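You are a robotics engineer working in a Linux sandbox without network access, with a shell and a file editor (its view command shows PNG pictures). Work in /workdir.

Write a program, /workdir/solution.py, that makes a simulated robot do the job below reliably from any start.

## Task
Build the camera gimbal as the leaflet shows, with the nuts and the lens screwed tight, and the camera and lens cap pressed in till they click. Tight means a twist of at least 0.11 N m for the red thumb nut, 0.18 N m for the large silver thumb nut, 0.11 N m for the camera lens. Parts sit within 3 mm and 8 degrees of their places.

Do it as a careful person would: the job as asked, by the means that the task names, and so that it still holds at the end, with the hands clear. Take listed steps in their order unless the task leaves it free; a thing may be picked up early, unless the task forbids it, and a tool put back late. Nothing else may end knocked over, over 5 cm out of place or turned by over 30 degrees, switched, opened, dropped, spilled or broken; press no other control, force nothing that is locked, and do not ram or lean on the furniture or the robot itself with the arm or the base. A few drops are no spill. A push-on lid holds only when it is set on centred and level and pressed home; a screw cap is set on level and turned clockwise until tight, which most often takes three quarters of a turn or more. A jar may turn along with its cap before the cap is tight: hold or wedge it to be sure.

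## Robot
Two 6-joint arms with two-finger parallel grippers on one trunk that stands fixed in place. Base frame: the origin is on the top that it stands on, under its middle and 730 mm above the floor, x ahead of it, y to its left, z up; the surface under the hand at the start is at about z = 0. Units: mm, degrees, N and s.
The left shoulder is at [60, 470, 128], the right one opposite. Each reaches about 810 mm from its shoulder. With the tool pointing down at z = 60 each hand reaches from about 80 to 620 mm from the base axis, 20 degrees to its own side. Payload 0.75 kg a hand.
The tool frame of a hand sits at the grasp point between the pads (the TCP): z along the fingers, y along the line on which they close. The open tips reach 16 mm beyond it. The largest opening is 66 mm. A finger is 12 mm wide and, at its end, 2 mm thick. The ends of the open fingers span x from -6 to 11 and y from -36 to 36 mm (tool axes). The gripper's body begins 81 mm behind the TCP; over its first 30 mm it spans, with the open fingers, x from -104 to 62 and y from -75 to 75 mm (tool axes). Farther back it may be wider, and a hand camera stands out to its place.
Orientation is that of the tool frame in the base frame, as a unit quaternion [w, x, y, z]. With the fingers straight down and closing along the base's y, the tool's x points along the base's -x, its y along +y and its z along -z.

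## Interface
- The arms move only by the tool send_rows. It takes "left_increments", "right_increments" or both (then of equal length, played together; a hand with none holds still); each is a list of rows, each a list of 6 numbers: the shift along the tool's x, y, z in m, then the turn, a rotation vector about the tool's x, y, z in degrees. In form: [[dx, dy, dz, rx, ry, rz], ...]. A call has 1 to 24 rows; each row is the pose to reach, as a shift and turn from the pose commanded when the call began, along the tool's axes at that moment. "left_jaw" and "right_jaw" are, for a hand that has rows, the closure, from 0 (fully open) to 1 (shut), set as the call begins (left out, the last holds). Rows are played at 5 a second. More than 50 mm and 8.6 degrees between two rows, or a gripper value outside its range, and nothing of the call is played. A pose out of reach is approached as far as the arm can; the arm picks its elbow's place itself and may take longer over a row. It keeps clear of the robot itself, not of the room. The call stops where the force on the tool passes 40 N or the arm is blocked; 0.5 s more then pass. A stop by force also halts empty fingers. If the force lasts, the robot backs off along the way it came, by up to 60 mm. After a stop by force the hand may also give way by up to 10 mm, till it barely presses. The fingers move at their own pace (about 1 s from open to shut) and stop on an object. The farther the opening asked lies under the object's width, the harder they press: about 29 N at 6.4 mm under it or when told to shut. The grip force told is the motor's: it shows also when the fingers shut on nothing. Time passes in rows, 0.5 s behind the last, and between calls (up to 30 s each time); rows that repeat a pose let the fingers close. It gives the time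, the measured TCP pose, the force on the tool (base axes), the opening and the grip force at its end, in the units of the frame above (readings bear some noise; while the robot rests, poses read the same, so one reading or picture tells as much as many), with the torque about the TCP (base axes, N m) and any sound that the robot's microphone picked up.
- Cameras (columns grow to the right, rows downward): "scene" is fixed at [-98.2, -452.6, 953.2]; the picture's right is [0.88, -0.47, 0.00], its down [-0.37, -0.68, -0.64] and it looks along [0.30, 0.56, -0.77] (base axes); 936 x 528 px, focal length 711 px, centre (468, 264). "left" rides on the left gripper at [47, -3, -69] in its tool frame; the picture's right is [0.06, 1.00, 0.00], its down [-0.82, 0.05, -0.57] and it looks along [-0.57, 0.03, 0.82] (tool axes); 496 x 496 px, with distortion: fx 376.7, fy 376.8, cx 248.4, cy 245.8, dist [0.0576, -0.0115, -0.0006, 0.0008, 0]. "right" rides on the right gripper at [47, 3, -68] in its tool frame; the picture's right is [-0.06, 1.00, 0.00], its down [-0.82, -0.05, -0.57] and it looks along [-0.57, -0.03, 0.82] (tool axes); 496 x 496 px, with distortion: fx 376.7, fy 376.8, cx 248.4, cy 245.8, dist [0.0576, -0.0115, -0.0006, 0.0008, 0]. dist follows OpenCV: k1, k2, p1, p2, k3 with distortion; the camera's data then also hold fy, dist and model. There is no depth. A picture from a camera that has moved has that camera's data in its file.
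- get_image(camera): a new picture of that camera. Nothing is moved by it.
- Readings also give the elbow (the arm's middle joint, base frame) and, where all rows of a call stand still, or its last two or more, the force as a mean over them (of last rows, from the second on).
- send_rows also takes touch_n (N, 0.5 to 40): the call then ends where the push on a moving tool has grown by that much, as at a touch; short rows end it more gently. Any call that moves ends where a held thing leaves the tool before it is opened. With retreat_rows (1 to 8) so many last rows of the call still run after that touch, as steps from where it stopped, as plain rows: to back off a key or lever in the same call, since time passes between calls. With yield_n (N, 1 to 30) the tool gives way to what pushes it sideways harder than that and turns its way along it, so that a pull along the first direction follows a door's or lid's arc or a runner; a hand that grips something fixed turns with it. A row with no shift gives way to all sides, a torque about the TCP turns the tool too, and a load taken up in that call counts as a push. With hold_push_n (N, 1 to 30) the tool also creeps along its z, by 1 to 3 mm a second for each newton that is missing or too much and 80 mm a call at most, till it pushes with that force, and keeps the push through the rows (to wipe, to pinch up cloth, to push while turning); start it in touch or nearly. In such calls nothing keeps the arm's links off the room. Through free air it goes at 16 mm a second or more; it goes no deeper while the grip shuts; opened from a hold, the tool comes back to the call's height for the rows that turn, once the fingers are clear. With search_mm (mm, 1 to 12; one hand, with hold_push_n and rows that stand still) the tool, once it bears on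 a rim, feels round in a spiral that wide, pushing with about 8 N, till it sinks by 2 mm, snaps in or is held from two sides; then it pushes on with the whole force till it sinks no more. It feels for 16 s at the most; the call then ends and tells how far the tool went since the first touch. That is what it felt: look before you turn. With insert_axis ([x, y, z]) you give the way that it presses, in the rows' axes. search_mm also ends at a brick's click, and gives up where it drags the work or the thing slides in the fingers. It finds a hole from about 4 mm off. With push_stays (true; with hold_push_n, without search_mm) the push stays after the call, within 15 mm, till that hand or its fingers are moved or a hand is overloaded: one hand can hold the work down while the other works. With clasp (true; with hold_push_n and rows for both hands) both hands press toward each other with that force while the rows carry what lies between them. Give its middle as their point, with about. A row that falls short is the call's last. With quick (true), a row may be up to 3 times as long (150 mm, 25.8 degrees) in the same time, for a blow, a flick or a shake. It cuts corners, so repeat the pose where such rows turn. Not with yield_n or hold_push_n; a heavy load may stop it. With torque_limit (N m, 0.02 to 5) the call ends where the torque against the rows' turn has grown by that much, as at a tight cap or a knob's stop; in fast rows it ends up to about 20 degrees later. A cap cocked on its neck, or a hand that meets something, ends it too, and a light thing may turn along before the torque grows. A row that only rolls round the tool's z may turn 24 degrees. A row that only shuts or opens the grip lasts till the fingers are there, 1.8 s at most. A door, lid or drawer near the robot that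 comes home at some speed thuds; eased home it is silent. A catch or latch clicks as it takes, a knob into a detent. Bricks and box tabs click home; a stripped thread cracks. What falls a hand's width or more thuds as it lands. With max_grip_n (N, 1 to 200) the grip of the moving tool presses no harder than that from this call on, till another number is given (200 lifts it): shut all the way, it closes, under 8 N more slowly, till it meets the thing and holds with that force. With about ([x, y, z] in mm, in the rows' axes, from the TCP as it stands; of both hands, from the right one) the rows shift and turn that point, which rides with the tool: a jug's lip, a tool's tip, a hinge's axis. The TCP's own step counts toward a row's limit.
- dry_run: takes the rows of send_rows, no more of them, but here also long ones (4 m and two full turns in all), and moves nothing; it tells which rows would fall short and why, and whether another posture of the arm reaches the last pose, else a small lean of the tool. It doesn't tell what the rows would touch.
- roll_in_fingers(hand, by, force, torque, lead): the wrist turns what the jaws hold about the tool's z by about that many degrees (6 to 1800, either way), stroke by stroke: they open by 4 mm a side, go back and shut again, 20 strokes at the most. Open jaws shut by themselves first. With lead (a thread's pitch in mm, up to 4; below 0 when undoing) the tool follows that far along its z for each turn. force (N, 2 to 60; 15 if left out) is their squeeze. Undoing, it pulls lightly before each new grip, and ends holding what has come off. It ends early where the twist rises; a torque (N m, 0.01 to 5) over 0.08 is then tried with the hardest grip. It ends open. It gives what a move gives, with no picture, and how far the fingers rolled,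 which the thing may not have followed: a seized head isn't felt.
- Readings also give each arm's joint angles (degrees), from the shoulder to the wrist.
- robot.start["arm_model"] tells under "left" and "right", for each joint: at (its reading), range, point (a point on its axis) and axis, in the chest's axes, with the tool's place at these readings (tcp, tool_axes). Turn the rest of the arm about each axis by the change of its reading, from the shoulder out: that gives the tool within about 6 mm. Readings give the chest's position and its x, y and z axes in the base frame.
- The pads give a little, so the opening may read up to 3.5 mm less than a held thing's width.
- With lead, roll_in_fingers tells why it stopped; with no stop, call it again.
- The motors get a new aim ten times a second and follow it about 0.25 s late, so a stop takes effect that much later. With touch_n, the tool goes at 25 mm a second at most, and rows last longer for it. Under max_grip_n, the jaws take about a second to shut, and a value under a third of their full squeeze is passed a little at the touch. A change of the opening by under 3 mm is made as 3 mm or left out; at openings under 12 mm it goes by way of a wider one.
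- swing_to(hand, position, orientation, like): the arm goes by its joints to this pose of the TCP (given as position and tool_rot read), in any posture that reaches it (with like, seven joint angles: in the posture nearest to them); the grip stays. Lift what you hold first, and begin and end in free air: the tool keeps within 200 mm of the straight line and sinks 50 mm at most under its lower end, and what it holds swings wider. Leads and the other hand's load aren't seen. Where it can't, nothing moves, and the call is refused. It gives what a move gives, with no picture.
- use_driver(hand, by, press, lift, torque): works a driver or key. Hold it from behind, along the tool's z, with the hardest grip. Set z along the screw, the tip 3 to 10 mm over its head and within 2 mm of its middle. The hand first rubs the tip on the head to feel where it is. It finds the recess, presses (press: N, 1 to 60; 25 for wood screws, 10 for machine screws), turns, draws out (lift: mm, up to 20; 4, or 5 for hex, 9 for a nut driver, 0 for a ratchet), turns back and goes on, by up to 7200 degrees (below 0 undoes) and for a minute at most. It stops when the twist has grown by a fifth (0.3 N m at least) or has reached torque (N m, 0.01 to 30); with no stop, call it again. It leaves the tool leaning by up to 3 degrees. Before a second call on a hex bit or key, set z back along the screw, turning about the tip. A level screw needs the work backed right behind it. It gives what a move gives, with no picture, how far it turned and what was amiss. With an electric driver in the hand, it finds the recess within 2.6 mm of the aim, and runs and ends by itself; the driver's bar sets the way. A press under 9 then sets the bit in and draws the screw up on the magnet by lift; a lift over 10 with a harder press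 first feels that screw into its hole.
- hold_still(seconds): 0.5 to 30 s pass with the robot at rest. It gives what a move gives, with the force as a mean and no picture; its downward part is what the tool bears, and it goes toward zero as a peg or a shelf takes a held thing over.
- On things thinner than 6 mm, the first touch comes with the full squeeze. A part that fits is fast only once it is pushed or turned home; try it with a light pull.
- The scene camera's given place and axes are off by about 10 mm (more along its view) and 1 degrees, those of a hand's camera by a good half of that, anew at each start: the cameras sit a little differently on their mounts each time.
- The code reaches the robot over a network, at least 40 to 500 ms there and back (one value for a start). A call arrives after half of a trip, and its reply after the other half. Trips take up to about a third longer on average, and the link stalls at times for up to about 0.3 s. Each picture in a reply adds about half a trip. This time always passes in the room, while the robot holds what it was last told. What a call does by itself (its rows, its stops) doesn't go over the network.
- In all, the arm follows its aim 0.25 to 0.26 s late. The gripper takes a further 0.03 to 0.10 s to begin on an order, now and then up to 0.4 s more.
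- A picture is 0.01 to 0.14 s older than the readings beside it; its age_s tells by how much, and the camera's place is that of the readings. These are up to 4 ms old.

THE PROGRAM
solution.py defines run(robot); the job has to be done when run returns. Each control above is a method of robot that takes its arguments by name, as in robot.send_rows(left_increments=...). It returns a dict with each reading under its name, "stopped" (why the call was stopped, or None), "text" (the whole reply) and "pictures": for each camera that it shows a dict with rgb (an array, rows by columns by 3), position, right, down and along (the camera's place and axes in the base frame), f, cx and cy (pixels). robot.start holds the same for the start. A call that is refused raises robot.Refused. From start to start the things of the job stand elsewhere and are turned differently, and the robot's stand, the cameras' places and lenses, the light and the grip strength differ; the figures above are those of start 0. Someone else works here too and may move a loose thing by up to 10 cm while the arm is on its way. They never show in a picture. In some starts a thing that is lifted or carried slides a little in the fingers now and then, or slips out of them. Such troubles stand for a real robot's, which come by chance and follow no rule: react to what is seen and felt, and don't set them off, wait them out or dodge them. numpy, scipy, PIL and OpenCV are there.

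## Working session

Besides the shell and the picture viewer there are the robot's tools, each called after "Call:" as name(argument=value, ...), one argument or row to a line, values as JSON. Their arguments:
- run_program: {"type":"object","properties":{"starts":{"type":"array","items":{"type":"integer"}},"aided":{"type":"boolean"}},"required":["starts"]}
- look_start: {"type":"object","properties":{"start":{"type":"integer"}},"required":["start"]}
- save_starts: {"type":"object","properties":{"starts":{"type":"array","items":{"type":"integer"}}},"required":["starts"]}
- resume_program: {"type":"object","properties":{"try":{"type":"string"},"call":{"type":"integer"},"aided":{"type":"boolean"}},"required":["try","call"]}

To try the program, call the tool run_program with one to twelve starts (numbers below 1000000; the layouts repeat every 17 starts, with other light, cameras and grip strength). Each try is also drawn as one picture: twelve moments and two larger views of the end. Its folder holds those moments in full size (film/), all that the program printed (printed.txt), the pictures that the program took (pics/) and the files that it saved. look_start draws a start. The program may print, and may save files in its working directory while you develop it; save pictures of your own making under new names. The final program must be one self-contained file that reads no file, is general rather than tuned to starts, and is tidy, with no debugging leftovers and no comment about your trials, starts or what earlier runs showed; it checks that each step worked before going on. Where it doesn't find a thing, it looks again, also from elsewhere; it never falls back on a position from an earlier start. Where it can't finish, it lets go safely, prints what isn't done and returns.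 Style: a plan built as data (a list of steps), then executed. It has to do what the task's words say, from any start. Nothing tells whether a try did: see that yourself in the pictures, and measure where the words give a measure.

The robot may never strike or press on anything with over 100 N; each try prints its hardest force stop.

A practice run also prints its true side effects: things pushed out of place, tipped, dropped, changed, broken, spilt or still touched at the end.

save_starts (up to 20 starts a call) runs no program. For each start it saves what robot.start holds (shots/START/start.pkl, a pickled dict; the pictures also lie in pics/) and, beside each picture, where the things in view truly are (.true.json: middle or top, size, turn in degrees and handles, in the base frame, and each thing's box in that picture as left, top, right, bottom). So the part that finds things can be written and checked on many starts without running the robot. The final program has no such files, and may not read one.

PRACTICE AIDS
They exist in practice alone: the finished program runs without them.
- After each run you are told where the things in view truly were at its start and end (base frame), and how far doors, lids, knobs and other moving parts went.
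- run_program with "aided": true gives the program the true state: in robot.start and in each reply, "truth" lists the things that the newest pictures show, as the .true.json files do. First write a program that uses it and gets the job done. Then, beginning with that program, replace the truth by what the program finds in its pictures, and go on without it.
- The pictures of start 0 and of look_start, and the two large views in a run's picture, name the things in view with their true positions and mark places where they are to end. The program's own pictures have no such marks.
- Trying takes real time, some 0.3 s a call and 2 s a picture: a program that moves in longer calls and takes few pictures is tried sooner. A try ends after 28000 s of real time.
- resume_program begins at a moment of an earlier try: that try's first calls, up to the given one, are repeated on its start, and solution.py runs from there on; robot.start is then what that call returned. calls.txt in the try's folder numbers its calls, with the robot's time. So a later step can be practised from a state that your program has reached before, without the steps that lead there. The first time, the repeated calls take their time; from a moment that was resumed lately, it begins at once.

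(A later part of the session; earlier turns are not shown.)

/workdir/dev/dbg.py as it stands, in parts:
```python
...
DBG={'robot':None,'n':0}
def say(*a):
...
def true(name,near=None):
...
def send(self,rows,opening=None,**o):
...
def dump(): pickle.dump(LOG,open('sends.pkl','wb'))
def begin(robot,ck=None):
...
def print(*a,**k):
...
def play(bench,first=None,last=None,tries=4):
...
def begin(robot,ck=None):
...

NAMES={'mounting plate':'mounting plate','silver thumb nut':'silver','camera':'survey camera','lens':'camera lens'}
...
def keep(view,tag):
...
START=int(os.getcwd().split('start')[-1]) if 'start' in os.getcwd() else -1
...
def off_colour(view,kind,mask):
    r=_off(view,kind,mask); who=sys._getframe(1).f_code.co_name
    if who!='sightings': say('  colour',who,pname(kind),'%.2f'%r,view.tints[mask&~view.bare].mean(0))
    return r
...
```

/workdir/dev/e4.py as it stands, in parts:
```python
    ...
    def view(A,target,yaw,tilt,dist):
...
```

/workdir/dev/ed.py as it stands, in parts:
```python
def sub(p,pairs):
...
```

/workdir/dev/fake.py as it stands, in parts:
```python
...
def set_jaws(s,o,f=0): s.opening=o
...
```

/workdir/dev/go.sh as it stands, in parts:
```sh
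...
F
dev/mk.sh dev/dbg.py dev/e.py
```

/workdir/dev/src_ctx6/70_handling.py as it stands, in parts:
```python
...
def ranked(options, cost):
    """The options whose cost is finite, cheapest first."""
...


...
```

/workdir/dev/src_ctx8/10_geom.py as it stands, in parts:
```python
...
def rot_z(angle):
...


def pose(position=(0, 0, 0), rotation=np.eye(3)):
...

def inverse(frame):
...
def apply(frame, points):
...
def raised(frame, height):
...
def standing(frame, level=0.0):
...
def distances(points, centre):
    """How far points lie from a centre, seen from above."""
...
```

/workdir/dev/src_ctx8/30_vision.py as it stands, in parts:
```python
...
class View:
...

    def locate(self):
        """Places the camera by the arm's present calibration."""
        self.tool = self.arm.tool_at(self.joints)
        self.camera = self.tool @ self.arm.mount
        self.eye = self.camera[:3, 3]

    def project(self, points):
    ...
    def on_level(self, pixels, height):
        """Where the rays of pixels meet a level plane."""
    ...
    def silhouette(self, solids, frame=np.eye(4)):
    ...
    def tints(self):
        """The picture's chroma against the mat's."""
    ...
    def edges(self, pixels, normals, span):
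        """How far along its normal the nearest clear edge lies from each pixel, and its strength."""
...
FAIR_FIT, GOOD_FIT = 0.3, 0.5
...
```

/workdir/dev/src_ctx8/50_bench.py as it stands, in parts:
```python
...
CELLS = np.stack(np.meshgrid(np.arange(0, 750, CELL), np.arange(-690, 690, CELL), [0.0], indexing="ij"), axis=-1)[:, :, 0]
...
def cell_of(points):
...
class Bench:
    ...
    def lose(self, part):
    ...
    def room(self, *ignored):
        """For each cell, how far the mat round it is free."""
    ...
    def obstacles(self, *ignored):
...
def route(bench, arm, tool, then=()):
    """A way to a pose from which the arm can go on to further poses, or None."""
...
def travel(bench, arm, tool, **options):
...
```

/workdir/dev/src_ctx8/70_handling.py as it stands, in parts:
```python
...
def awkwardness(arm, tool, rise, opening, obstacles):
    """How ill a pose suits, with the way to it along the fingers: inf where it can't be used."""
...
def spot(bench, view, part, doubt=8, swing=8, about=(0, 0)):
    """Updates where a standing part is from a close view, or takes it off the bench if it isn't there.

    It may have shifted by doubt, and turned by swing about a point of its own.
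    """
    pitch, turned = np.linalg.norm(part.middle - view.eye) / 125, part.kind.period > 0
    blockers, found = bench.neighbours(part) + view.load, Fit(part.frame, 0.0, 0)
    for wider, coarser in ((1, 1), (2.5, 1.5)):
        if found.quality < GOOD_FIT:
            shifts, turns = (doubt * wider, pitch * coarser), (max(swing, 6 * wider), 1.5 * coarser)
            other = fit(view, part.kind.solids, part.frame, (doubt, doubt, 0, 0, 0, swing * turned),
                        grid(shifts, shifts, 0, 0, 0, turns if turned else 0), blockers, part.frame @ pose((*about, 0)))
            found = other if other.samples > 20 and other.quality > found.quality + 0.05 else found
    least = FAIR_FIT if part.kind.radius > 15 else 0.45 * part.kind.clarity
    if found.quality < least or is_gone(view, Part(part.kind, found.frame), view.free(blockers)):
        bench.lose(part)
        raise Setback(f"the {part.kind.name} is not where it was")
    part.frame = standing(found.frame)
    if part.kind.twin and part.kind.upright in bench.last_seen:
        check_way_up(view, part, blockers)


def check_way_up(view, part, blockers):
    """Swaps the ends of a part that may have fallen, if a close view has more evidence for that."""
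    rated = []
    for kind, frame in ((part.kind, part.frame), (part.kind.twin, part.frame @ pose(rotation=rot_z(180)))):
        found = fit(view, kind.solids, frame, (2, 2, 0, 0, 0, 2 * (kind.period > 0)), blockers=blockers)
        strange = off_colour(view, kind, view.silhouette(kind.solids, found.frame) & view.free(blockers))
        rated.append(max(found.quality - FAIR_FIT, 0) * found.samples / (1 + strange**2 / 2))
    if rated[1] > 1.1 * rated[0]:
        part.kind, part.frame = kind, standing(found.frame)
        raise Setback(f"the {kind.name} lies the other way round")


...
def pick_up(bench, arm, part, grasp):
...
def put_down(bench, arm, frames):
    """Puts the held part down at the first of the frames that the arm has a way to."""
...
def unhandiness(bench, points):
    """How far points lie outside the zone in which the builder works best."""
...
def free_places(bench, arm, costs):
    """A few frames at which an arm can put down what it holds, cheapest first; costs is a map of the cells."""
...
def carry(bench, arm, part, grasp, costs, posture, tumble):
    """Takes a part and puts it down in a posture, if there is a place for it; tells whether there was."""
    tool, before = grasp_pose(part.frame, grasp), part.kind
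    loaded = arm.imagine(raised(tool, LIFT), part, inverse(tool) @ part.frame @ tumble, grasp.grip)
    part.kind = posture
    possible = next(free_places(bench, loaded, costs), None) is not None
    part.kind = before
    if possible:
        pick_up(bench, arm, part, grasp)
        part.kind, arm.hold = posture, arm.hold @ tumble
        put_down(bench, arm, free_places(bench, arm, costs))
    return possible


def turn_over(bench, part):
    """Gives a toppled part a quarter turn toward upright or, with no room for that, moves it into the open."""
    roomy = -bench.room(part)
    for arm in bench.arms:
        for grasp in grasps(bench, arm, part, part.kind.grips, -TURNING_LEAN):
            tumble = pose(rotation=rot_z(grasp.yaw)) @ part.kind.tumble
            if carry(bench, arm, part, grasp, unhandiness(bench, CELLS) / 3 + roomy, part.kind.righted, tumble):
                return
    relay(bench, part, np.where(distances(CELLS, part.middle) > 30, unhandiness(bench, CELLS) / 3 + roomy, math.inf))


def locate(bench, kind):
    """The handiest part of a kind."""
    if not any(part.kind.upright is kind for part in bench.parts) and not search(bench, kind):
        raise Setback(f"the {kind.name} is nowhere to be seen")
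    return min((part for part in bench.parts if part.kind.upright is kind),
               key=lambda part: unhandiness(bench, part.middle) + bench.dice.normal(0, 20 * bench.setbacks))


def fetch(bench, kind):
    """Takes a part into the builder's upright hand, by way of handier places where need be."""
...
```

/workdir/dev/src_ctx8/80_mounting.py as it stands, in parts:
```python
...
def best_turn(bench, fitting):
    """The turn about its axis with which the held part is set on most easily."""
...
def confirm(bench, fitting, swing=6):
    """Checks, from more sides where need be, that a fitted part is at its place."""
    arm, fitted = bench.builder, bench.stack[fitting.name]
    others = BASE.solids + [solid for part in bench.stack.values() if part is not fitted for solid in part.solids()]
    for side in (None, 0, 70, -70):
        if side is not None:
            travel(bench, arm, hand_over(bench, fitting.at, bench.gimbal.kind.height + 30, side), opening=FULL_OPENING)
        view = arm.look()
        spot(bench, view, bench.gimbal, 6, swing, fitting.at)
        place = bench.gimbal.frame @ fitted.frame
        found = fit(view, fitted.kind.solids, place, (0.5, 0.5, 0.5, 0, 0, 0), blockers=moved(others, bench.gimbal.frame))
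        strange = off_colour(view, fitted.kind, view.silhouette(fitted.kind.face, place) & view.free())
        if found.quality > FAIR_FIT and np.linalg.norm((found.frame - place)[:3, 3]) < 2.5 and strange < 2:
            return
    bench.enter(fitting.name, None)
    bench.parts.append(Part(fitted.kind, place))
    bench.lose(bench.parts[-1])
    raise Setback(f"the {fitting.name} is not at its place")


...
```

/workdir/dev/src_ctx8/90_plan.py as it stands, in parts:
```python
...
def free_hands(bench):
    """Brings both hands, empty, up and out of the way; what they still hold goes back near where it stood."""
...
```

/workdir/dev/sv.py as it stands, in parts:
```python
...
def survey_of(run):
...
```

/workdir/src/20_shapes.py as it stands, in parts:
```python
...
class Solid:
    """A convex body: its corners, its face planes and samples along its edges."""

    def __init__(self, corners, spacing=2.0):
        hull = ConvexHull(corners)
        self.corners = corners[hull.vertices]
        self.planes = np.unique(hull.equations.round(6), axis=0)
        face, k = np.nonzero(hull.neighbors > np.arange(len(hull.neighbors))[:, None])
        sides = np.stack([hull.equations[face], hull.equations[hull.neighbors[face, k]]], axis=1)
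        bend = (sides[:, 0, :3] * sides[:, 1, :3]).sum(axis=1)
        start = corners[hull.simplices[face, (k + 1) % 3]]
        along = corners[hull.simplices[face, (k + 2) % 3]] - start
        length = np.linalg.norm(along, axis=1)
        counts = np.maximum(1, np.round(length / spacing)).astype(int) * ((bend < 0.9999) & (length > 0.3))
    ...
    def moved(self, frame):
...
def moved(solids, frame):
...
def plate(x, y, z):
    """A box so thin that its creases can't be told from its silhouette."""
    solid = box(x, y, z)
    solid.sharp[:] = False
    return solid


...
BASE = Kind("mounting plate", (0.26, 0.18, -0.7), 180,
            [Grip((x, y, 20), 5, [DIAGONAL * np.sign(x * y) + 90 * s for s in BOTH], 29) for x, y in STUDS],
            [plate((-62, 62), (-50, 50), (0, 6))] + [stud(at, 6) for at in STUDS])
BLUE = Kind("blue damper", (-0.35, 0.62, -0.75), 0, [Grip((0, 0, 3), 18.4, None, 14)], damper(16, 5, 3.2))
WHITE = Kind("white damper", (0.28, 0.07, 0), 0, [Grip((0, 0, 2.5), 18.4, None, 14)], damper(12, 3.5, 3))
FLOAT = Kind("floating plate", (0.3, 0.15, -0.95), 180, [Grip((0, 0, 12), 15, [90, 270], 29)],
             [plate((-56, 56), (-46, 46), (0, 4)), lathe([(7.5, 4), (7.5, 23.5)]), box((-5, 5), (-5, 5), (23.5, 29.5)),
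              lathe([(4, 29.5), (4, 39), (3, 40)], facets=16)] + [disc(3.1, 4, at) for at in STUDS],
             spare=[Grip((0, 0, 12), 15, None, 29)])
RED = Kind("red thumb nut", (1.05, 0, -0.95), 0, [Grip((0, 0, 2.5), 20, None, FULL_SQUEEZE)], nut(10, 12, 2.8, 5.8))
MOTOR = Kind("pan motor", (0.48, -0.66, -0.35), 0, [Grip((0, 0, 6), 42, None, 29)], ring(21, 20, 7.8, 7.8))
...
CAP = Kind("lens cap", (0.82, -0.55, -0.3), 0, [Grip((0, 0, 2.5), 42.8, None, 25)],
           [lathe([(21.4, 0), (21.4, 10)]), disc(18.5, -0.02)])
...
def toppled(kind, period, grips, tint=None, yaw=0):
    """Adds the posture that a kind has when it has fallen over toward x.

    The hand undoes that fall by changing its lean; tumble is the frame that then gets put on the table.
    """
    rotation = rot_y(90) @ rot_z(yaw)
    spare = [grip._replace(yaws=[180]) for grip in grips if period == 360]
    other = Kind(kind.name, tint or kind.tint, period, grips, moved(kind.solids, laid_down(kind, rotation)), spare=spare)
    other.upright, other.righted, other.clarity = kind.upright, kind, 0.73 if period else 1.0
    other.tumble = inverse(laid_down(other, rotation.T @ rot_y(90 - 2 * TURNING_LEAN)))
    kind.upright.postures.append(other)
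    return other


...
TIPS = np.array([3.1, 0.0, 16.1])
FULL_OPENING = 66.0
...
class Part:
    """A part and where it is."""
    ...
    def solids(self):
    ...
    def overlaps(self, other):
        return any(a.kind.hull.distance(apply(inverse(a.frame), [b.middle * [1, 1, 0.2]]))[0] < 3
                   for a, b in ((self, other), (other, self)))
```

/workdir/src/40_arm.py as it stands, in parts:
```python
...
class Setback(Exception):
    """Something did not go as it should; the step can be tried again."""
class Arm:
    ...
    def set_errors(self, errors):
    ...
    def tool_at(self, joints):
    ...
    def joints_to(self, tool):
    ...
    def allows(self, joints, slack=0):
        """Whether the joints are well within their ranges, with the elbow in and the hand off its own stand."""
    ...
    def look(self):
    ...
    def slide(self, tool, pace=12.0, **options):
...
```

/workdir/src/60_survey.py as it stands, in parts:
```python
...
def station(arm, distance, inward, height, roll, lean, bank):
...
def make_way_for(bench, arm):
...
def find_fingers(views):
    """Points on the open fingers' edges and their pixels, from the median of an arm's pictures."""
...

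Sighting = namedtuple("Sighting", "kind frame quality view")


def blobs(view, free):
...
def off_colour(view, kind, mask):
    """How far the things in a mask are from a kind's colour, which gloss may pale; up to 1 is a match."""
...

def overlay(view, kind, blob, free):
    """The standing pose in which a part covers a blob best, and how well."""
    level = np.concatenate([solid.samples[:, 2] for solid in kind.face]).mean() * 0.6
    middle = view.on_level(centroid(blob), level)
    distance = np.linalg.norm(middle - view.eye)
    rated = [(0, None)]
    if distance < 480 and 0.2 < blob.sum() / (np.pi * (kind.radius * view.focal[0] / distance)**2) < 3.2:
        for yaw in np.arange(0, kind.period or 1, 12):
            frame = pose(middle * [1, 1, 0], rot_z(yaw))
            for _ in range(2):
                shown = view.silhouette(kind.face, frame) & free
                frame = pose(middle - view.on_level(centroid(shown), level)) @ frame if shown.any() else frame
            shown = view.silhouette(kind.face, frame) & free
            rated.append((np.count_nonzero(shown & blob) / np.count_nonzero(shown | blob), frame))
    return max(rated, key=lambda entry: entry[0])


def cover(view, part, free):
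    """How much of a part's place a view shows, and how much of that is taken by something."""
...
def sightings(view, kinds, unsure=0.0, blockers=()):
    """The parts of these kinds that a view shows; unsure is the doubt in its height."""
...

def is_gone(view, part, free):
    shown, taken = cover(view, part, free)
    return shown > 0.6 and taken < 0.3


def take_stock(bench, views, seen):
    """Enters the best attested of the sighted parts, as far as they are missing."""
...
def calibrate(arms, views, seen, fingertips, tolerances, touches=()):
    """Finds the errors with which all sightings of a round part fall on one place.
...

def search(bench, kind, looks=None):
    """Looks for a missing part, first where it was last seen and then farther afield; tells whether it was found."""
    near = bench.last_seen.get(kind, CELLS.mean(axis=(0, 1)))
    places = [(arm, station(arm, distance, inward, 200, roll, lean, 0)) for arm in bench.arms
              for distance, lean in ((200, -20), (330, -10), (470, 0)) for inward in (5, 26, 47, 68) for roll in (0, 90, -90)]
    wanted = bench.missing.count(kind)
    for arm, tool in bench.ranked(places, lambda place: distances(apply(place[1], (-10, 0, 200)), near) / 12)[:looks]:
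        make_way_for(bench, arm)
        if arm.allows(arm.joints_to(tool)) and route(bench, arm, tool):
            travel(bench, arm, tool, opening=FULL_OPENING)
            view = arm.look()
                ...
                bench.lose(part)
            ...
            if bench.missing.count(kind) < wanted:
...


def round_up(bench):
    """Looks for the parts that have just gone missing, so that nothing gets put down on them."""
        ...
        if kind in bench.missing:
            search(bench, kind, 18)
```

```bash
cd /workdir; cat > dev/t34.py <<'E'
from sv import *
for run in sys.argv[1:]:
    bench,tours=survey_of(run); views=sum(tours,[]); tips=[find_fingers(o) for o in tours]
    for v in views: v.locate()
    seen=[s for v in views for s in sightings(v,(BLUE,WHITE,RED,MOTOR,CAP),unsure=10)]
    px=[s.view.project(Part(s.kind,s.frame).middle) for s in seen]
    calibrate(bench.arms,views,seen,tips,np.geomspace(30,1,14))
    P=np.array([s.view.on_level(p,s.kind.height/2) for s,p in zip(seen,px)])
    for a,old,(L,U),own in zip(bench.arms,bench.old,tips,tours):
        r=[]
        for i,s in enumerate(seen):
            m=[j for j,o in enumerate(seen) if o.kind is s.kind and distances(P[i],P[j])<15]
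            if s.view.arm is a and len(m)>1: r.append(distances(P[i],np.median(P[m],axis=0)))
        v=own[0]; tip=TIPS+[0,0,-5]; new=v.project(apply(v.tool,tip)); e=a.errors.copy(); f=abs(v.project(apply(v.tool,L))-U).max(); a.set_errors(old); v.locate(); was=v.project(apply(v.tool,tip))
        print(run[4:],a.side[0],len(r),'res %.2f max %.1f'%(np.mean(r),max(r)),'fing %.1f'%f,'dtip px',(new-was).round(1),'dcam',(e-old)[9:15],'dj',(e-old)[:6].round(1),flush=True)
E
(python3 dev/t34.py 046_start22 046_start23 046_start24 046_start25 046_start26 > /tmp/a.txt &  python3 dev/t34.py 046_start27 044_start18 044_start19 044_start20 044_start21 > /tmp/b.txt; wait); cat /tmp/a.txt /tmp/b.txt
```

```text
start22 l 62 res 0.27 max 2.0 fing 0.2 dtip px [-0.1  0.1] dcam [-0.05  0.05  0.04  0.03 -0.02  0.01] dj [ 0.  -0.1  0.1  0.1 -0.1 -0. ]
start22 r 42 res 0.29 max 2.0 fing 0.3 dtip px [0.1 0. ] dcam [-0.   -0.01  0.04 -0.01  0.   -0.01] dj [ 0.  -0.1  0.1  0.  -0.1  0. ]
start23 l 63 res 0.39 max 4.7 fing 0.5 dtip px [-0.  0.] dcam [-0.04  0.02  0.07  0.01 -0.01 -0.  ] dj [-0.  0. -0. -0.  0.  0.]
start23 r 50 res 0.56 max 4.7 fing 0.2 dtip px [ 0.  -0.1] dcam [ 0.01 -0.01 -0.04 -0.01 -0.   -0.  ] dj [-0.  -0.1  0.   0.   0.  -0. ]
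start24 l 68 res 0.26 max 0.8 fing 0.2 dtip px [-0.   0.1] dcam [-0.03  0.03  0.06  0.01 -0.01 -0.  ] dj [ 0.9  0.   0.1 -0.  -0.1  0. ]
start24 r 39 res 0.33 max 0.9 fing 0.5 dtip px [31.4  9.3] dcam [-8.55 -7.74 16.94  0.2   0.7   0.14] dj [-0.1  0.4 -1.3 -0.9  0.  -0.7]
start25 l 81 res 0.25 max 0.9 fing 0.3 dtip px [-0.1 -0. ] dcam [-0.03  0.03 -0.04  0.03 -0.01  0.01] dj [ 0.  -0.1  0.1 -0.  -0.1  0. ]
start25 r 41 res 0.39 max 1.2 fing 0.4 dtip px [0.1 0. ] dcam [-0.03 -0.12  0.02  0.02  0.07 -0.02] dj [ 0.   0.   0.   0.  -0.1  0.1]
start26 l 75 res 0.28 max 0.7 fing 0.4 dtip px [-0.  0.] dcam [-0.06 -0.01  0.01  0.03  0.01 -0.  ] dj [ 0.   0.2 -0.  -0.  -0.   0. ]
start26 r 24 res 0.31 max 0.6 fing 0.3 dtip px [0. 0.] dcam [ 0.04  0.02  0.05 -0.03 -0.02  0.01] dj [ 0.  -0.1  0.   0.   0.   0. ]
start27 l 66 res 0.33 max 2.4 fing 0.5 dtip px [-0.  0.] dcam [-0.02  0.01 -0.03  0.03 -0.   -0.  ] dj [ 0.  -0.2  0.  -0.  -0.   0. ]
start27 r 25 res 0.40 max 2.4 fing 0.4 dtip px [-0.  0.] dcam [-0.02  0.02  0.05  0.   -0.02 -0.  ] dj [-0.  -0.2  0.   0.  -0.  -0. ]
start18 l 81 res 0.23 max 0.6 fing 0.2 dtip px [-0.1  0. ] dcam [ 0.03  0.04  0.07 -0.03 -0.02  0.01] dj [ 0.   0.2 -0.1  0.   0.  -0. ]
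start18 r 33 res 0.55 max 4.4 fing 0.5 dtip px [0.1 0. ] dcam [ 0.01 -0.03  0.01 -0.    0.01 -0.  ] dj [ 0.   0.1 -0.  -0.1  0.1  0. ]
start19 l 69 res 0.33 max 1.0 fing 0.3 dtip px [-0.1 -0. ] dcam [ 0.    0.04 -0.01 -0.   -0.02  0.01] dj [-0. -0.  0. -0. -0. -0.]
start19 r 21 res 0.36 max 0.9 fing 0.4 dtip px [0. 0.] dcam [ 0.02  0.02  0.   -0.01 -0.01 -0.  ] dj [0.  0.1 0.1 0.  0.  0. ]
start20 l 76 res 0.26 max 0.7 fing 0.2 dtip px [-0.1 -0. ] dcam [-0.05  0.05 -0.05  0.04 -0.02  0.01] dj [ 0.  -0.1  0.1  0.  -0.1 -0. ]
start20 r 33 res 0.32 max 0.9 fing 0.5 dtip px [0. 0.] dcam [-0.04  0.01 -0.03  0.03 -0.01 -0.01] dj [ 0.   0.1 -0.  -0.  -0.   0. ]
start21 l 68 res 0.31 max 1.6 fing 0.1 dtip px [-0. -0.] dcam [-0.    0.01  0.05 -0.01 -0.    0.  ] dj [ 0. -0. -0.  0.  0.  0.]
start21 r 34 res 0.47 max 1.6 fing 0.4 dtip px [0.1 0.1] dcam [ 0.03  0.    0.08 -0.03 -0.01 -0.02] dj [-0.   0.1 -0.1  0.   0.  -0. ]
```

```bash
cd /workdir; for d in runs/04[2346]_*; do n=$(grep -c " picked " $d/log.txt); echo "== ${d#runs/} picks $n"; grep "PRINT" $d/log.txt | grep -v "DONE\|GAVE" | cut -c1-130 | sed 's/PRINT //; s/thumb nut//g; s/put on the //' | head -7; done 2>/dev/null | head -120
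```

```text
== 042_start1 picks 30
[272 509s] blue damper 4: the blue damper is not where it was
== 042_start10 picks 22
[334 591s] floating plate: the floating plate has shifted in the fingers
[1012 1869s] pan motor: the pan motor could not be lifted
[1053 1932s] yoke: neither hand can move the yoke
[1058 1941s] yoke: neither hand can move the yoke
[1063 1948s] yoke: neither hand can move the yoke
[1067 1953s] yoke: neither hand can move the yoke
== 042_start11 picks 10
[316 578s] blue damper 4: the left hand was stopped on its way: stopped in row 6 (left hand): the held thing left
[355 637s] blue damper 4: the blue damper has shifted in the fingers
[382 677s] blue damper 4: the blue damper has shifted in the fingers
[407 714s] blue damper 4: the blue damper has shifted in the fingers
== 042_start12 picks 22
[254 412s] blue damper 3: the blue damper is not where it was
[602 970s] red  2: the left hand was stopped on its way: stopped in row 5 (left hand): the held thing le
[1064 1780s] silver : no free way for the right hand
[1093 1819s] silver : no free way for the right hand
[1123 1859s] silver : no free way for the right hand
[1150 1893s] silver : no free way for the right hand
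== 042_start2 picks 21
[171 264s] set out the mounting plate: the fingers missed the white damper
[180 273s] set out the mounting plate: the white damper is not where it was
[298 461s] blue damper 4: no free way for the right hand
[448 705s] floating plate: the floating plate has shifted in the fingers
[477 751s] floating plate: the floating plate has shifted in the fingers
[607 987s] white damper 1: the white damper 1 won't go on
[703 1156s] white damper 1: the white damper 1 won't go on
== 042_start3 picks 4
[268 467s] blue damper 3: no free way for the right hand
[275 476s] blue damper 3: no free way for the right hand
[282 484s] blue damper 3: no free way for the right hand
[289 492s] blue damper 3: no free way for the right hand
== 042_start4 picks 5
[151 254s] set out the mounting plate: the white damper is not where it was
[207 342s] blue damper 1: the blue damper has shifted in the fingers
[240 388s] blue damper 1: the blue damper has shifted in the fingers
[273 432s] blue damper 1: the blue damper has shifted in the fingers
[307 483s] blue damper 1: the mounting plate is not where it was
== 042_start5 picks 12
[338 523s] blue damper 4: no free way for the right hand
[359 547s] blue damper 4: no free way for the right hand
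[435 664s] floating plate: the floating plate is not where it was
[719 942s] floating plate: the floating plate is nowhere to be seen
[1004 1223s] floating plate: the floating plate is nowhere to be seen
[1293 1519s] floating plate: the floating plate is nowhere to be seen
== 042_start6 picks 7
[248 379s] blue damper 3: the blue damper is not where it was
[385 571s] blue damper 4: the gimbal is not where it was
[389 578s] blue damper 4: the left hand was stopped on its way: stopped in row 12 (left hand): the held thing lef
[739 928s] blue damper 4: the blue damper is nowhere to be seen
[1040 1229s] blue damper 4: the blue damper is nowhere to be seen
== 042_start7 picks 4
[247 374s] blue damper 3: the left hand was stopped on its way: stopped in row 18 (left hand): the arm was blocke
[257 384s] blue damper 3: the left hand was stopped on its way: stopped in row 7 (left hand): the arm was blocked
[267 393s] blue damper 3: the left hand was stopped on its way: stopped in row 7 (left hand): the arm was blocked
[277 403s] blue damper 3: the left hand was stopped on its way: stopped in row 7 (left hand): the arm was blocked
== 042_start8 picks 6
[158 281s] set out the mounting plate: the fingers missed the white damper
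[167 290s] set out the mounting plate: the white damper is not where it was
[234 399s] blue damper 1: the mounting plate is not where it was
[277 469s] blue damper 1: the mounting plate is not where it was
[342 578s] blue damper 1: the mounting plate is not where it was
[383 644s] blue damper 1: the mounting plate is not where it was
== 042_start9 picks 28
[349 534s] floating plate: the floating plate could not be lifted
[635 974s] red  2: the red  has shifted in the fingers
[1038 1671s] pan motor: the pan motor could not be lifted
== 043_start13 picks 21
[383 591s] drop the pan motor could not be lifted
== 043_start14 picks 31
[332 512s] drop no free way for the left hand
[356 546s] drop no free way for the left hand
[566 862s] right the pan motor is not where it was
[595 896s] drop no free way for the left hand
[617 930s] drop no free way for the left hand
[640 968s] drop no free way for the left hand
[692 1053s] right the lens is not where it was
== 043_start15 picks 2
[194 328s] ^^^^^^^^^^^^^^^^^^^^^^^^^^^^^^^^^^^^^^^^^^^^^^^
== 043_start16 picks 1
[178 304s] ^^^^^^^^^^^^^^^^^^^^^^^^^^^^^^^^^^^^^^^^^^^^^^^
== 044_start18 picks 31
[615 1095s] red  2: the red  is not where it was
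== 044_start19 picks 32
== 044_start20 picks 31
== 044_start21 picks 34
[515 854s] white damper 2: the white damper 2 won't go on
[585 966s] white damper 3: the white damper has been moved
[594 974s] white damper 3: the white damper is not where it was
== 044_start32 picks 5
[168 268s] flip the red  is not where it was
[182 287s] <lambda> the red  is not where it was
[195 301s] <lambda> the red  is not where it was
[208 314s] <lambda> the red  is not where it was
[270 397s] flip the lens cap is not where it was
== 044_start33 picks 13
[194 357s] flip the silver  is not where it was
[383 715s] flip the lens has been moved
[459 850s] <lambda> the lens has been moved
== 046_start22 picks 34
[143 227s] set out the mounting plate: the floating plate is not where it was
[157 246s] set out the mounting plate: the floating plate is not where it was
== 046_start23 picks 33
== 046_start24 picks 8
[215 386s] blue damper 1: the blue damper has shifted in the fingers
[366 643s] blue damper 4: the blue damper is not where it was
[383 667s] blue damper 4: the blue damper has been moved
[396 687s] blue damper 4: the fingers missed the blue damper
[413 712s] blue damper 4: the blue damper has been moved
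[422 724s] blue damper 4: the blue damper has been moved
[431 736s] blue damper 4: the blue damper has been moved
== 046_start25 picks 32
== 046_start26 picks 21
[304 460s] blue damper 1: the blue damper 1 is not at its place
[498 739s] blue damper 1: the blue damper is not where it was
[582 876s] blue damper 1: the blue damper is not where it was
[650 991s] blue damper 1: the blue damper is not where it was
[727 1104s] blue damper 1: the blue damper 1 is not at its place
```

```bash
cd /workdir; grep -l "left the tool\|leaves the tool\|thud\|slipped\|fell" runs/04*/log.txt; grep -h "  > " runs/04[2346]*/log.txt | grep -v "torque grew" | sed 's/^\[[0-9 s]*\] *//; s/row [0-9]*/row/; s/[0-9.]* N/N/g' | cut -c1-200 | sort | uniq -c | sort -rn | head -30
```

```text
runs/042_start10/log.txt
runs/042_start11/log.txt
runs/042_start12/log.txt
runs/042_start6/log.txt
runs/042_start9/log.txt
runs/043_start13/log.txt
runs/043_start14/log.txt
     16 > send_rows {} ['heard: snap']
     13 > send_rows {'left_jaw': 0.0} ['stopped in row (left hand): the arm was blocked (hand on the other arm); the commanded pose is now the measured one']
      8 > send_rows {} ['stopped in row (left hand): the held thing left the tool; the commanded pose is now the measured one']
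      6 > send_rows {} ['the left upper arm leant on something, up to N', 'hardest press of base, trunk or arm so far: N']
      5 > send_rows {} ['stopped in row (left hand): the force on the tool passed its limit at N (the readings are from after the stop); the commanded pose is now the measured one']
      4 > send_rows {'max_grip_n': 200, 'left_jaw': 0.18484848484848493} ['heard: snap']
      4 > send_rows {'left_jaw': 0.4484848484848485} ['the left upper arm leant on something, up to N', 'hardest press of base, trunk or arm so far: N', 'stopped in row (left hand): the arm was blocked (upper
      3 > swing_to {'hand': 'left'} ['the left upper arm leant on something, up to N', 'hardest press of base, trunk or arm so far: N']
      3 > swing_to {'hand': 'left'} ['hardest press of base, trunk or arm so far: N']
      3 > send_rows {} ['the left upper arm leant on something, up to N', 'hardest press of base, trunk or arm so far: N', 'stopped in row (left hand): the arm was blocked (upper arm on something outside); th
      3 > send_rows {'max_grip_n': 200, 'right_jaw': 0.0} ['hardest press of base, trunk or arm so far: N']
      3 > send_rows {'max_grip_n': 200, 'left_jaw': 0.33333333333333337} ['the left upper arm leant on something, up to N', 'hardest press of base, trunk or arm so far: N']
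      3 > send_rows {'left_jaw': 0.0} ['stopped in row (left hand): the force on the tool passed its limit at N (the readings are from after the stop) (hand on the other arm); the commanded pose is now the me
      2 > send_rows {'left_jaw': 0.0} ['stopped in row (right hand): the force on the tool passed its limit at N (the readings are from after the stop) (hand on the other arm); the commanded pose is now the m
      1 > send_rows {'touch_n': 16} ["stopped in row (left hand): the force on the tool changed by as much as was asked; the commanded pose now lies on the row's line, as far along as the tool got"]
      1 > send_rows {'left_jaw': 0.6257575757575757} ['heard: thud']
      1 > send_rows {'left_jaw': 0.18181818181818177} ['heard: thud']
      1 > send_rows {'left_jaw': 0.0} ['stopped in row (right hand): the arm was blocked (hand on the other arm); the commanded pose is now the measured one']
```

```bash
cd /workdir; awk '/STEP put on the white damper 2/{t=1} /STEP put on the white damper 3/{t=0} t' runs/046_start27/log.txt | cut -c1-170 | sed 's/  */ /g' | head -14; echo; awk '/STEP set out/{t=1} /STEP put on the blue damper 1/{t=0} t' runs/046_start22/log.txt | cut -c1-170 | sed 's/  */ /g' | head -16;  awk '/STEP put on the white damper 3/{t=1} /STEP put on the white damper 4/{t=0} t' runs/044_start21/log.txt | cut -c1-170 | sed 's/  */ /g' | head -12; grep -h " parts \[" runs/046_start22/log.txt | grep -o "('floating[^)]*)"
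```

```text
[426 662s] STEP put on the white damper 2
[430 664s] fit spot q 0.84 n 97 at [181.54 231.06 0. ] moved [2.37 8.15 0. ] [ 0. -0. 0.]
[430 664s] PRINT put on the white damper 2: the white damper has been moved
[439 672s] fit spot q 0.01 n 97 at [184.73 237.2 -0. ] moved [ 3.19 6.14 -0. ] [-0. 0. 0.]
[439 672s] fit spot q -0.00 n 81 at [175.29 211.73 0. ] moved [ -6.25 -19.33 0. ] [ 0. -0. 0.]
[439 672s] PRINT put on the white damper 2: the white damper is not where it was
[448 683s] found white damper [194. 275. 6.] yaw 0 true [([191.0, 275.0, 6.0], 146.0, 0, [0.0, 12.0])]
[448 683s] search done white damper True 4
[453 690s] fit spot q 0.86 n 98 at [193.47 274.92 0. ] moved [-0.04 0.26 0. ] [-0. 0. -0.]
[455 694s] settle 1 [-0.38 0.19 0.39]
[457 697s] picked white damper by left lean 0 at [193. 275.] tcp [192.24 275.39 49.47] tilt 0.2 q6 80 w 16.8 Fz -3.5 Mz -0.02 part [192.81 276.09 30.38]
[460 700s] HOLD white damper q 0.65 [-0.2 0. 0.8 0.2 0.5 0. ] w 16.8 est [281.3 211.2 86.1] true [([279.0, 212.0, 86.0], 134.0, 0, [80.0, 92.0])]
[460 700s] fit check_hold q 0.63 n 77 at [281.41 211.41 80.06] moved [ 0.07 0.18 -0. ] [ 0. -0. -0.]
[460 700s] fit spot q 0.47 n 263 at [280.3 210.96 -0. ] moved [-1.3 -0.19 -0. ] [ 0. -0. 0.2]

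[139 222s] STEP set out the mounting plate
[139 222s] site [360. 366. 0.] base [259.35 56.92 23.5 ]
[143 227s] fit spot q 0.02 n 243 at [374.71 366.45 0. ] moved [ 7.13 5.31 -0. ] [-0. -0. -8.]
[143 227s] fit spot q 0.04 n 326 at [393.51 363.65 0. ] moved [25.93 2.51 -0. ] [0. 0. 2.]
[143 227s] PRINT set out the mounting plate: the floating plate is not where it was
[152 238s] found floating plate [461. 310. 20.] yaw 144 true [([456.0, 329.0, 20.0], 54.0, 0, [0.0, 40.0])]
[152 238s] search done floating plate True 4
[152 238s] site [360. 366. 0.] base [259.35 56.92 23.5 ]
[157 246s] fit spot q 0.23 n 216 at [461.17 310.43 -0. ] moved [ 0.07 -0.02 -0. ] [-0. -0. 0.1]
[157 246s] fit spot q 0.23 n 216 at [461.17 310.43 -0. ] moved [ 0.07 -0.02 -0. ] [-0. -0. 0.1]
[157 246s] PRINT set out the mounting plate: the floating plate is not where it was
[170 257s] found floating plate [459. 324. 20.] yaw 54 true [([456.0, 329.0, 20.0], 54.0, 0, [0.0, 40.0])]
[170 257s] search done floating plate True 8
[170 257s] site [360. 366. 0.] base [259.35 56.92 23.5 ]
[174 261s] fit spot q 0.67 n 208 at [459.05 324.47 -0. ] moved [-0.02 -0. -0. ] [-0. 0. 0.]
[178 269s] settle 3 [-0.61 -0.2 0.86]
[581 961s] STEP put on the white damper 3
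[585 966s] fit spot q 0.84 n 98 at [431.9 174.03 0. ] moved [-8.82 3.27 0. ] [-0. -0. -0.]
[585 966s] PRINT put on the white damper 3: the white damper has been moved
[594 974s] fit spot q 0.02 n 98 at [433.65 175.31 0. ] moved [1.75 1.28 0. ] [-0. 0. -0.]
[594 974s] fit spot q 0.00 n 81 at [413.76 163.57 0. ] moved [-18.14 -10.46 0. ] [ 0. -0. 0.]
[594 974s] PRINT put on the white damper 3: the white damper is not where it was
[603 986s] found white damper [364. 208. 6.] yaw -0 true [([363.0, 210.0, 6.0], -168.0, 0, [0.0, 12.0])]
[603 986s] search done white damper True 4
[607 992s] fit spot q 0.87 n 97 at [364.41 207.37 0. ] moved [-0.01 -0.32 0. ] [-0. -0. -0.]
[609 997s] settle 1 [0.14 0.31 0.46]
[611 1000s] picked white damper by left lean 0 at [364. 207.] tcp [362.79 208.85 48.18] tilt 0.6 q6 45 w 16.5 Fz -2.7 Mz -0.03 part [362.65 208.64 29.03]
[614 1003s] HOLD white damper q 0.68 [ 0.9 -0.1 -0.5 -0.2 1. 0. ] w 16.5 est [431.1 351. 78.1] true [([430.0, 354.0, 78.0], -163.0, 0, [72.0, 84.0])]
('floating plate', 368, 361)
```

```bash
cd /workdir; python3 - <<'E'
import sys; sys.path.insert(0,'dev')
from ed import sub
sub('src/20_shapes.py',[
('''    """A convex body: its corners, its face planes and samples along its edges."""

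''','''    """A convex body: its corners, its face planes and samples along its edges."""

    flat = False

'''),
('''    solid.sharp[:] = False
''','''    solid.sharp[:], solid.flat = False, True
'''),
('''        return any(a.kind.hull.distance(apply(inverse(a.frame), [b.middle * [1, 1, 0.2]]))[0] < 3
                   for a, b in ((self, other), (other, self)))''',
'''        return abs(self.frame[2, 3] - other.frame[2, 3]) < 3 and any(
            a.kind.hull.distance(apply(inverse(a.frame) @ b.frame, [(0, 0, 2)]))[0] < 3
            for a, b in ((self, other), (other, self)))'''),
])
sub('src/30_vision.py',[
('''    def locate(self):
        """Places the camera by the arm's present calibration."""
        self.tool = self.arm.tool_at(self.joints)''','''    def locate(self, level=0.0):
        """Places the camera by the arm's present calibration, with heights counted from a level."""
        self.tool = raised(self.arm.tool_at(self.joints), -level)'''),
])
sub('src/60_survey.py',[
('''def overlay(view''','''def strangeness(view, part, free):
    return off_colour(view, part.kind, view.silhouette(part.kind.face, part.frame) & free)


def overlay(view'''),
('''def is_gone(view''','''def sightings_on_deck(bench, view, kinds):
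    """The parts of these kinds that have fallen onto the gimbal's upper plate."""
    deck = [solid for solid in bench.gimbal.solids() if solid.flat][-1]
    level = deck.corners[:, 2].max()
    blockers = [solid for part in bench.parts for solid in part.solids() if not (solid.flat and part is bench.gimbal)]
    shown = view.silhouette([deck]) & view.free(blockers)
    if shown.sum() < 3000:
        return []
    contrast, above = view.tints - np.median(view.tints[shown], axis=0), copy.copy(view)
    above.bare = view.bare | ((abs(contrast[..., :2]) < 0.3).all(axis=2) & (contrast[..., 2] < 0.45))
    above.locate(level)
    return [sighting._replace(frame=raised(sighting.frame, level), view=view)
            for sighting in sightings(above, kinds, blockers=moved(blockers, pose((0, 0, -level))))
            if deck.distance(sighting.frame[None, :3, 3] + [0, 0, level - 1])[0] < 0]


def is_gone(view'''),
(('def search(bench','def round_up'),'''def take_in(bench, view):
    """Brings the bench up to date with a picture: what has gone, what has been moved and what turns up."""
    free = view.free()
    for part in [part for part in bench.parts if is_gone(view, part, free)]:
        bench.lose(part)
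    wanted = {posture for kind in bench.missing for posture in kind.postures}
    seen = sightings(view, wanted | {part.kind for part in bench.parts},
                     blockers=[solid for part in bench.parts for solid in part.solids()])
    for sighting, part in itertools.product(seen, list(bench.parts)):
        place = sighting.frame[:3, 3]
        if (part.kind is sighting.kind and part.kind not in wanted and part in bench.parts and bench.open_mat[cell_of(place)]
                and distances(part.middle, place) < 120 and cover(view, part, free)[0] < 0.6):
            bench.lose(part)
    if bench.gimbal in bench.parts:
        seen += sightings_on_deck(bench, view, wanted)
    take_stock(bench, [view], seen)


def look_round(bench, arms, near):
    """Takes in pictures of the table, first near a point and then farther afield; pauses after each."""
    places = [(arm, station(arm, distance, inward, 200, roll, lean, 0)) for arm in arms
              for distance, lean in ((200, -20), (330, -10), (470, 0)) for inward in (5, 26, 47, 68) for roll in (0, 90, -90)]
    for arm, tool in bench.ranked(places, lambda place: distances(apply(place[1], (-50, 0, 200)), near) / 12):
        make_way_for(bench, arm)
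        if arm.allows(arm.joints_to(tool)) and route(bench, arm, tool):
            travel(bench, arm, tool, opening=FULL_OPENING)
            yield take_in(bench, arm.look())


def search(bench, kind, looks=None):
    """Looks for a missing part, starting where it was last seen; tells whether it was found."""
    near, wanted = bench.last_seen.get(kind, CELLS.mean(axis=(0, 1))), bench.missing.count(kind)
    return any(bench.missing.count(kind) < wanted for _ in itertools.islice(look_round(bench, bench.arms, near), looks))


'''),
('search(bench, kind, 18)','search(bench, kind, 15)'),
])
sub('src/70_handling.py',[
('''    least = FAIR_FIT if part.kind.radius > 15 else 0.45 * part.kind.clarity
    if found.quality < least or is_gone(view, Part(part.kind, found.frame), view.free(blockers)):
''','''    least = FAIR_FIT if part.kind.radius > 15 else 0.45 * part.kind.clarity
    shown, free = Part(part.kind, standing(found.frame, part.frame[2, 3])), view.free(blockers)
    if found.quality < least or is_gone(view, shown, free) or strangeness(view, shown, free) > OTHER_COLOUR:
'''),
('''    part.frame = standing(found.frame)
    if part.kind.twin''','''    part.frame = shown.frame
    if part.kind.twin'''),
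('''        strange = off_colour(view, kind, view.silhouette(kind.solids, found.frame) & view.free(blockers))
''','''        strange = strangeness(view, Part(kind, found.frame), view.free(blockers))
'''),
('part.kind, part.frame = kind, standing(found.frame)','part.kind, part.frame = kind, standing(found.frame, part.frame[2, 3])'),
(('''    possible = next(free_places''','def turn_over'),'''    place = next(free_places(bench, loaded, costs), None)
    part.kind = before
    if place is None:
        return False
    known = list(bench.parts)
    next(look_round(bench, [arm], place[:3, 3]), None)
    if bench.parts != known:
        raise Setback("parts have been moved")
    pick_up(bench, arm, part, grasp)
    part.kind, arm.hold = posture, arm.hold @ tumble
    put_down(bench, arm, itertools.chain([place], free_places(bench, arm, costs)))
    return True


'''),
('''    """The handiest part of a kind."""''','''    """The handiest part of a kind; before all, one that has fallen onto the gimbal."""'''),
('''               key=lambda part: unhandiness(bench, part.middle) + bench.dice.normal(0, 20 * bench.setbacks))''',
'''               key=lambda part: (part.frame[2, 3] < 3, unhandiness(bench, part.middle) + bench.dice.normal(0, 20 * bench.setbacks)))'''),
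])
sub('src/80_mounting.py',[
('''        strange = off_colour(view, fitted.kind, view.silhouette(fitted.kind.face, place) & view.free())
        if found.quality > FAIR_FIT and np.linalg.norm((found.frame - place)[:3, 3]) < 2.5 and strange < 2:
''','''        if (found.quality > FAIR_FIT and np.linalg.norm((found.frame - place)[:3, 3]) < 2.5
                and strangeness(view, Part(fitted.kind, place), view.free()) < OTHER_COLOUR):
'''),
])
sub('src/60_survey.py',[('Sighting = namedtuple("Sighting", "kind frame quality view")\n','Sighting = namedtuple("Sighting", "kind frame quality view")\nOTHER_COLOUR = 1.5\n')])
sub('dev/dbg.py',[("""    if who!='sightings': say(""","""    if who=='strangeness': who=sys._getframe(2).f_code.co_name
    if who!='sightings' and (r>0.75 or who=='check_way_up'): say(""")])
E
cat > dev/e24.py <<'E'
_lower=lower_onto; TODO={'blue damper 2':(10,5,30),'blue damper 4':(-15,-10,45),'white damper 1':(-28,10,35),'white damper 3':(5,-28,25),'red thumb nut 1':(30,-8,35),'pan motor':(33,0,30)}
def lower_onto(bench,fitting,axis):
    if fitting.name in TODO:
        x,y,h=TODO.pop(fitting.name); arm=bench.builder; level=26 if 'floating plate' in bench.stack else 6
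        over=bench.gimbal.frame@pose((x,y,level+h+25))@best_turn(bench,fitting)@inverse(arm.hold)
        travel(bench,arm,over); arm.slide(raised(over,-25)); arm.send([[0,0,0,0,0,0],[0,0,-15,0,0,0],[0,0,-40,0,0,0],[0,0,-40,0,0,0]],arm.opening+8); arm.set_jaws(0)
        keep(arm.look(),'dropped'); say(' DROPPED',fitting.name,true(NAMES.get(fitting.kind.name,fitting.kind.name),over[:3,3]),bench.gimbal.middle)
        raise Setback('test drop')
    return _lower(bench,fitting,axis)
def drop_on(bench,kind,off):
    part=locate(bench,kind); arm=bench.builder
    try: fetch(bench,kind)
    except Setback as e: print(e); return
    for small in sorted([p for p in bench.parts if p.kind.radius<12],key=lambda p:unhandiness(bench,p.middle)-bench.room(part,p)[cell_of(p.middle)]):
        for f in bench.ranked([pose(small.frame[:3,3]+[0,0,30],rot_z(y))@pose(off) for y in range(0,360,20)],lambda f:awkwardness(arm,f@inverse(arm.hold),20,30,bench.obstacles(part))+(math.inf if bench.room(*[p for p in bench.parts if p.kind.radius<14 or p is part])[cell_of(apply(f,kind.cloud))].min()<10 else 0)):
            if route(bench,arm,f@inverse(arm.hold)):
                travel(bench,arm,f@inverse(arm.hold)); arm.set_jaws(arm.opening+10); arm.slide(raised(arm.tool,50)); arm.set_jaws(0)
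                keep(arm.look(),'dropped'); say(' DROPPED',kind.name,'on',small.kind.name,small.middle,true(NAMES.get(kind.name,kind.name),f[:3,3]))
                free_hands(bench); round_up(bench); return
def run(robot):
    bench,done=begin(robot,None); DBG['bench']=bench
    if START in (28,29):
        global screw_tight
        screw_tight=lambda *a:None
        return play(bench,None,'put on the pan motor',5)
    TODO.clear(); play(bench,None,'find the parts')
    try:
        if START==30: drop_on(bench,BASE,(30,10,0)); play(bench,'find the parts','put on the blue damper 1',3)
        else:
            drop_on(bench,FLOAT,(25,10,0)); 
            for bench.setbacks in range(2):
                try: fetch(bench,FLOAT); say('FETCHED'); free_hands(bench); break
                except Setback as e: print(e); free_hands(bench); round_up(bench)
    except Exception: print(traceback.format_exc()[-700:])
    dump()
E
sed -i 's/^def search(bench, kind, looks=None)/def search(bench, kind, looks=None)/' src/60_survey.py; dev/mk.sh dev/dbg.py dev/e24.py; cat dev/fake.py | head -70
```

```text
# kinematic stand-in for the robot: tests the planner alone
import glob,os,sys,io,time,pickle
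src=''.join(open(f).read() for f in sorted(glob.glob('/workdir/src/*.py')))
exec(src)
np.set_printoptions(suppress=True,precision=1,linewidth=220); cv2.setNumThreads(1)
KINDS={k.name+('/%d'%i if i else ''):p for k in KIT for i,p in enumerate(k.postures)}
class R: Refused=ZeroDivisionError
class Un(pickle.Unpickler):
    def persistent_load(s,k): return R if k=='robot' else BASE.grips if k=='grips' else globals()[k[6:]] if k.startswith('class ') else KINDS[k]
    def find_class(s,m,n): return globals()[n] if n in('Bench','Arm','Part','Kind','Solid','Grip') else super().find_class(m,n)
def load(s):
    fs=[]
    for pat in ([f'043_start{s}',f'042_start{s}'] if s else ['033_start0']):
        fs=fs or [f for f in glob.glob(f'/workdir/runs/{pat}/ck/*.pkl')]
    f=min(fs,key=lambda p:int(os.path.basename(p)[:-4]))
    n,b,e=Un(open(f,'rb')).load()
    for k,v in dict(strays=[],setbacks=0,dice=np.random.default_rng(1),stack={},last_seen={}).items(): b.__dict__.setdefault(k,v)
    for a in b.arms: a.held=a.grip=None; a.set_errors(a.errors*(np.arange(17)>8)*(np.arange(17)<15))
    return b
EV=[]
def follow(s,path,opening=None,**o):
    for q in path:
        if not s.allows(q,6): EV.append('LIMIT %s %s'%(s.side,q)); break
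    s.joints=s.aim=path[-1]
    if opening is not None: s.opening=opening
Arm.follow=follow
def settle(s,tool,*a,**k): s.joints=s.aim=s.joints_to(tool)
Arm.settle=settle; Arm.can_follow=lambda s,p:True; Arm.look=lambda s:None; Arm.relax=lambda s:None
def feel_down(s,f):
    if s.held and foot_height(s)<8 and foot_height(s)<5: s.joints=s.joints_to(raised(s.tool,-min(3,foot_height(s))))
    return True
Arm.feel_down=feel_down
def set_jaws(s,o,f=0): s.opening=o
Arm.set_jaws=set_jaws
def bear_down(s,f): s.clicked=True; return dict(stopped=None)
Arm.bear_down=bear_down
def squeeze(arm,grip): arm.opening=grip.width-1; return True
def spot(*a,**k): pass
check_hold=confirm=spot
def find_axis(bench,view,at,*a): return standing(bench.gimbal.frame@pose((*at,0)))
def feel_in(arm,tool,entry,rest): arm.slide(tool); arm.slide(raised(tool,max(-4,rest-entry))); return True
def screw_tight(bench,fitting,seat,pitch,torque):
    arm, kind, grip = bench.builder, fitting.kind, fitting.kind.grips[0]
    axis=inspect(bench, fitting.at, bench.gimbal.kind.height + 30, None)
    start,last=free_sweep(bench,fitting,pose(axis[:3, 3] + [0, 0, seat + grip.tips[2] + TIPS[2]], tool_rotation(0)),grip.width+7)
    travel(bench, arm, raised(start, kind.height + 15), opening=grip.width+7); arm.slide(start); arm.slide(raised(start,50))
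    bench.enter(fitting.name, Part(kind, pose((*fitting.at, seat))))
_pu=pick_up
def pick_up(bench,arm,part,grasp):
    EV.append('%s%s%s'%(part.kind.name[:3],arm.side[0].upper(),grasp.lean or '')); _pu(bench,arm,part,grasp)
_print=print
def print(*a): EV.append(' '.join(map(str,a)))
if __name__=='__main__':
    for s in map(int,sys.argv[1:]):
        b=load(s); EV.clear(); t=time.process_time(); TRIES=3; ok=True
        for step in make_plan()[1:]+[Step('away',withdraw,[])]:
            if not attempt(b,step,(Setback,)): ok=False; break
        _print(s,'OK' if ok else 'FAIL','%.0fs'%(time.process_time()-t),b.gimbal.frame[:2,3],len([e for e in EV if len(e)<9]),' '.join(e for e in EV if e[-1]!='L' ),flush=True)
```

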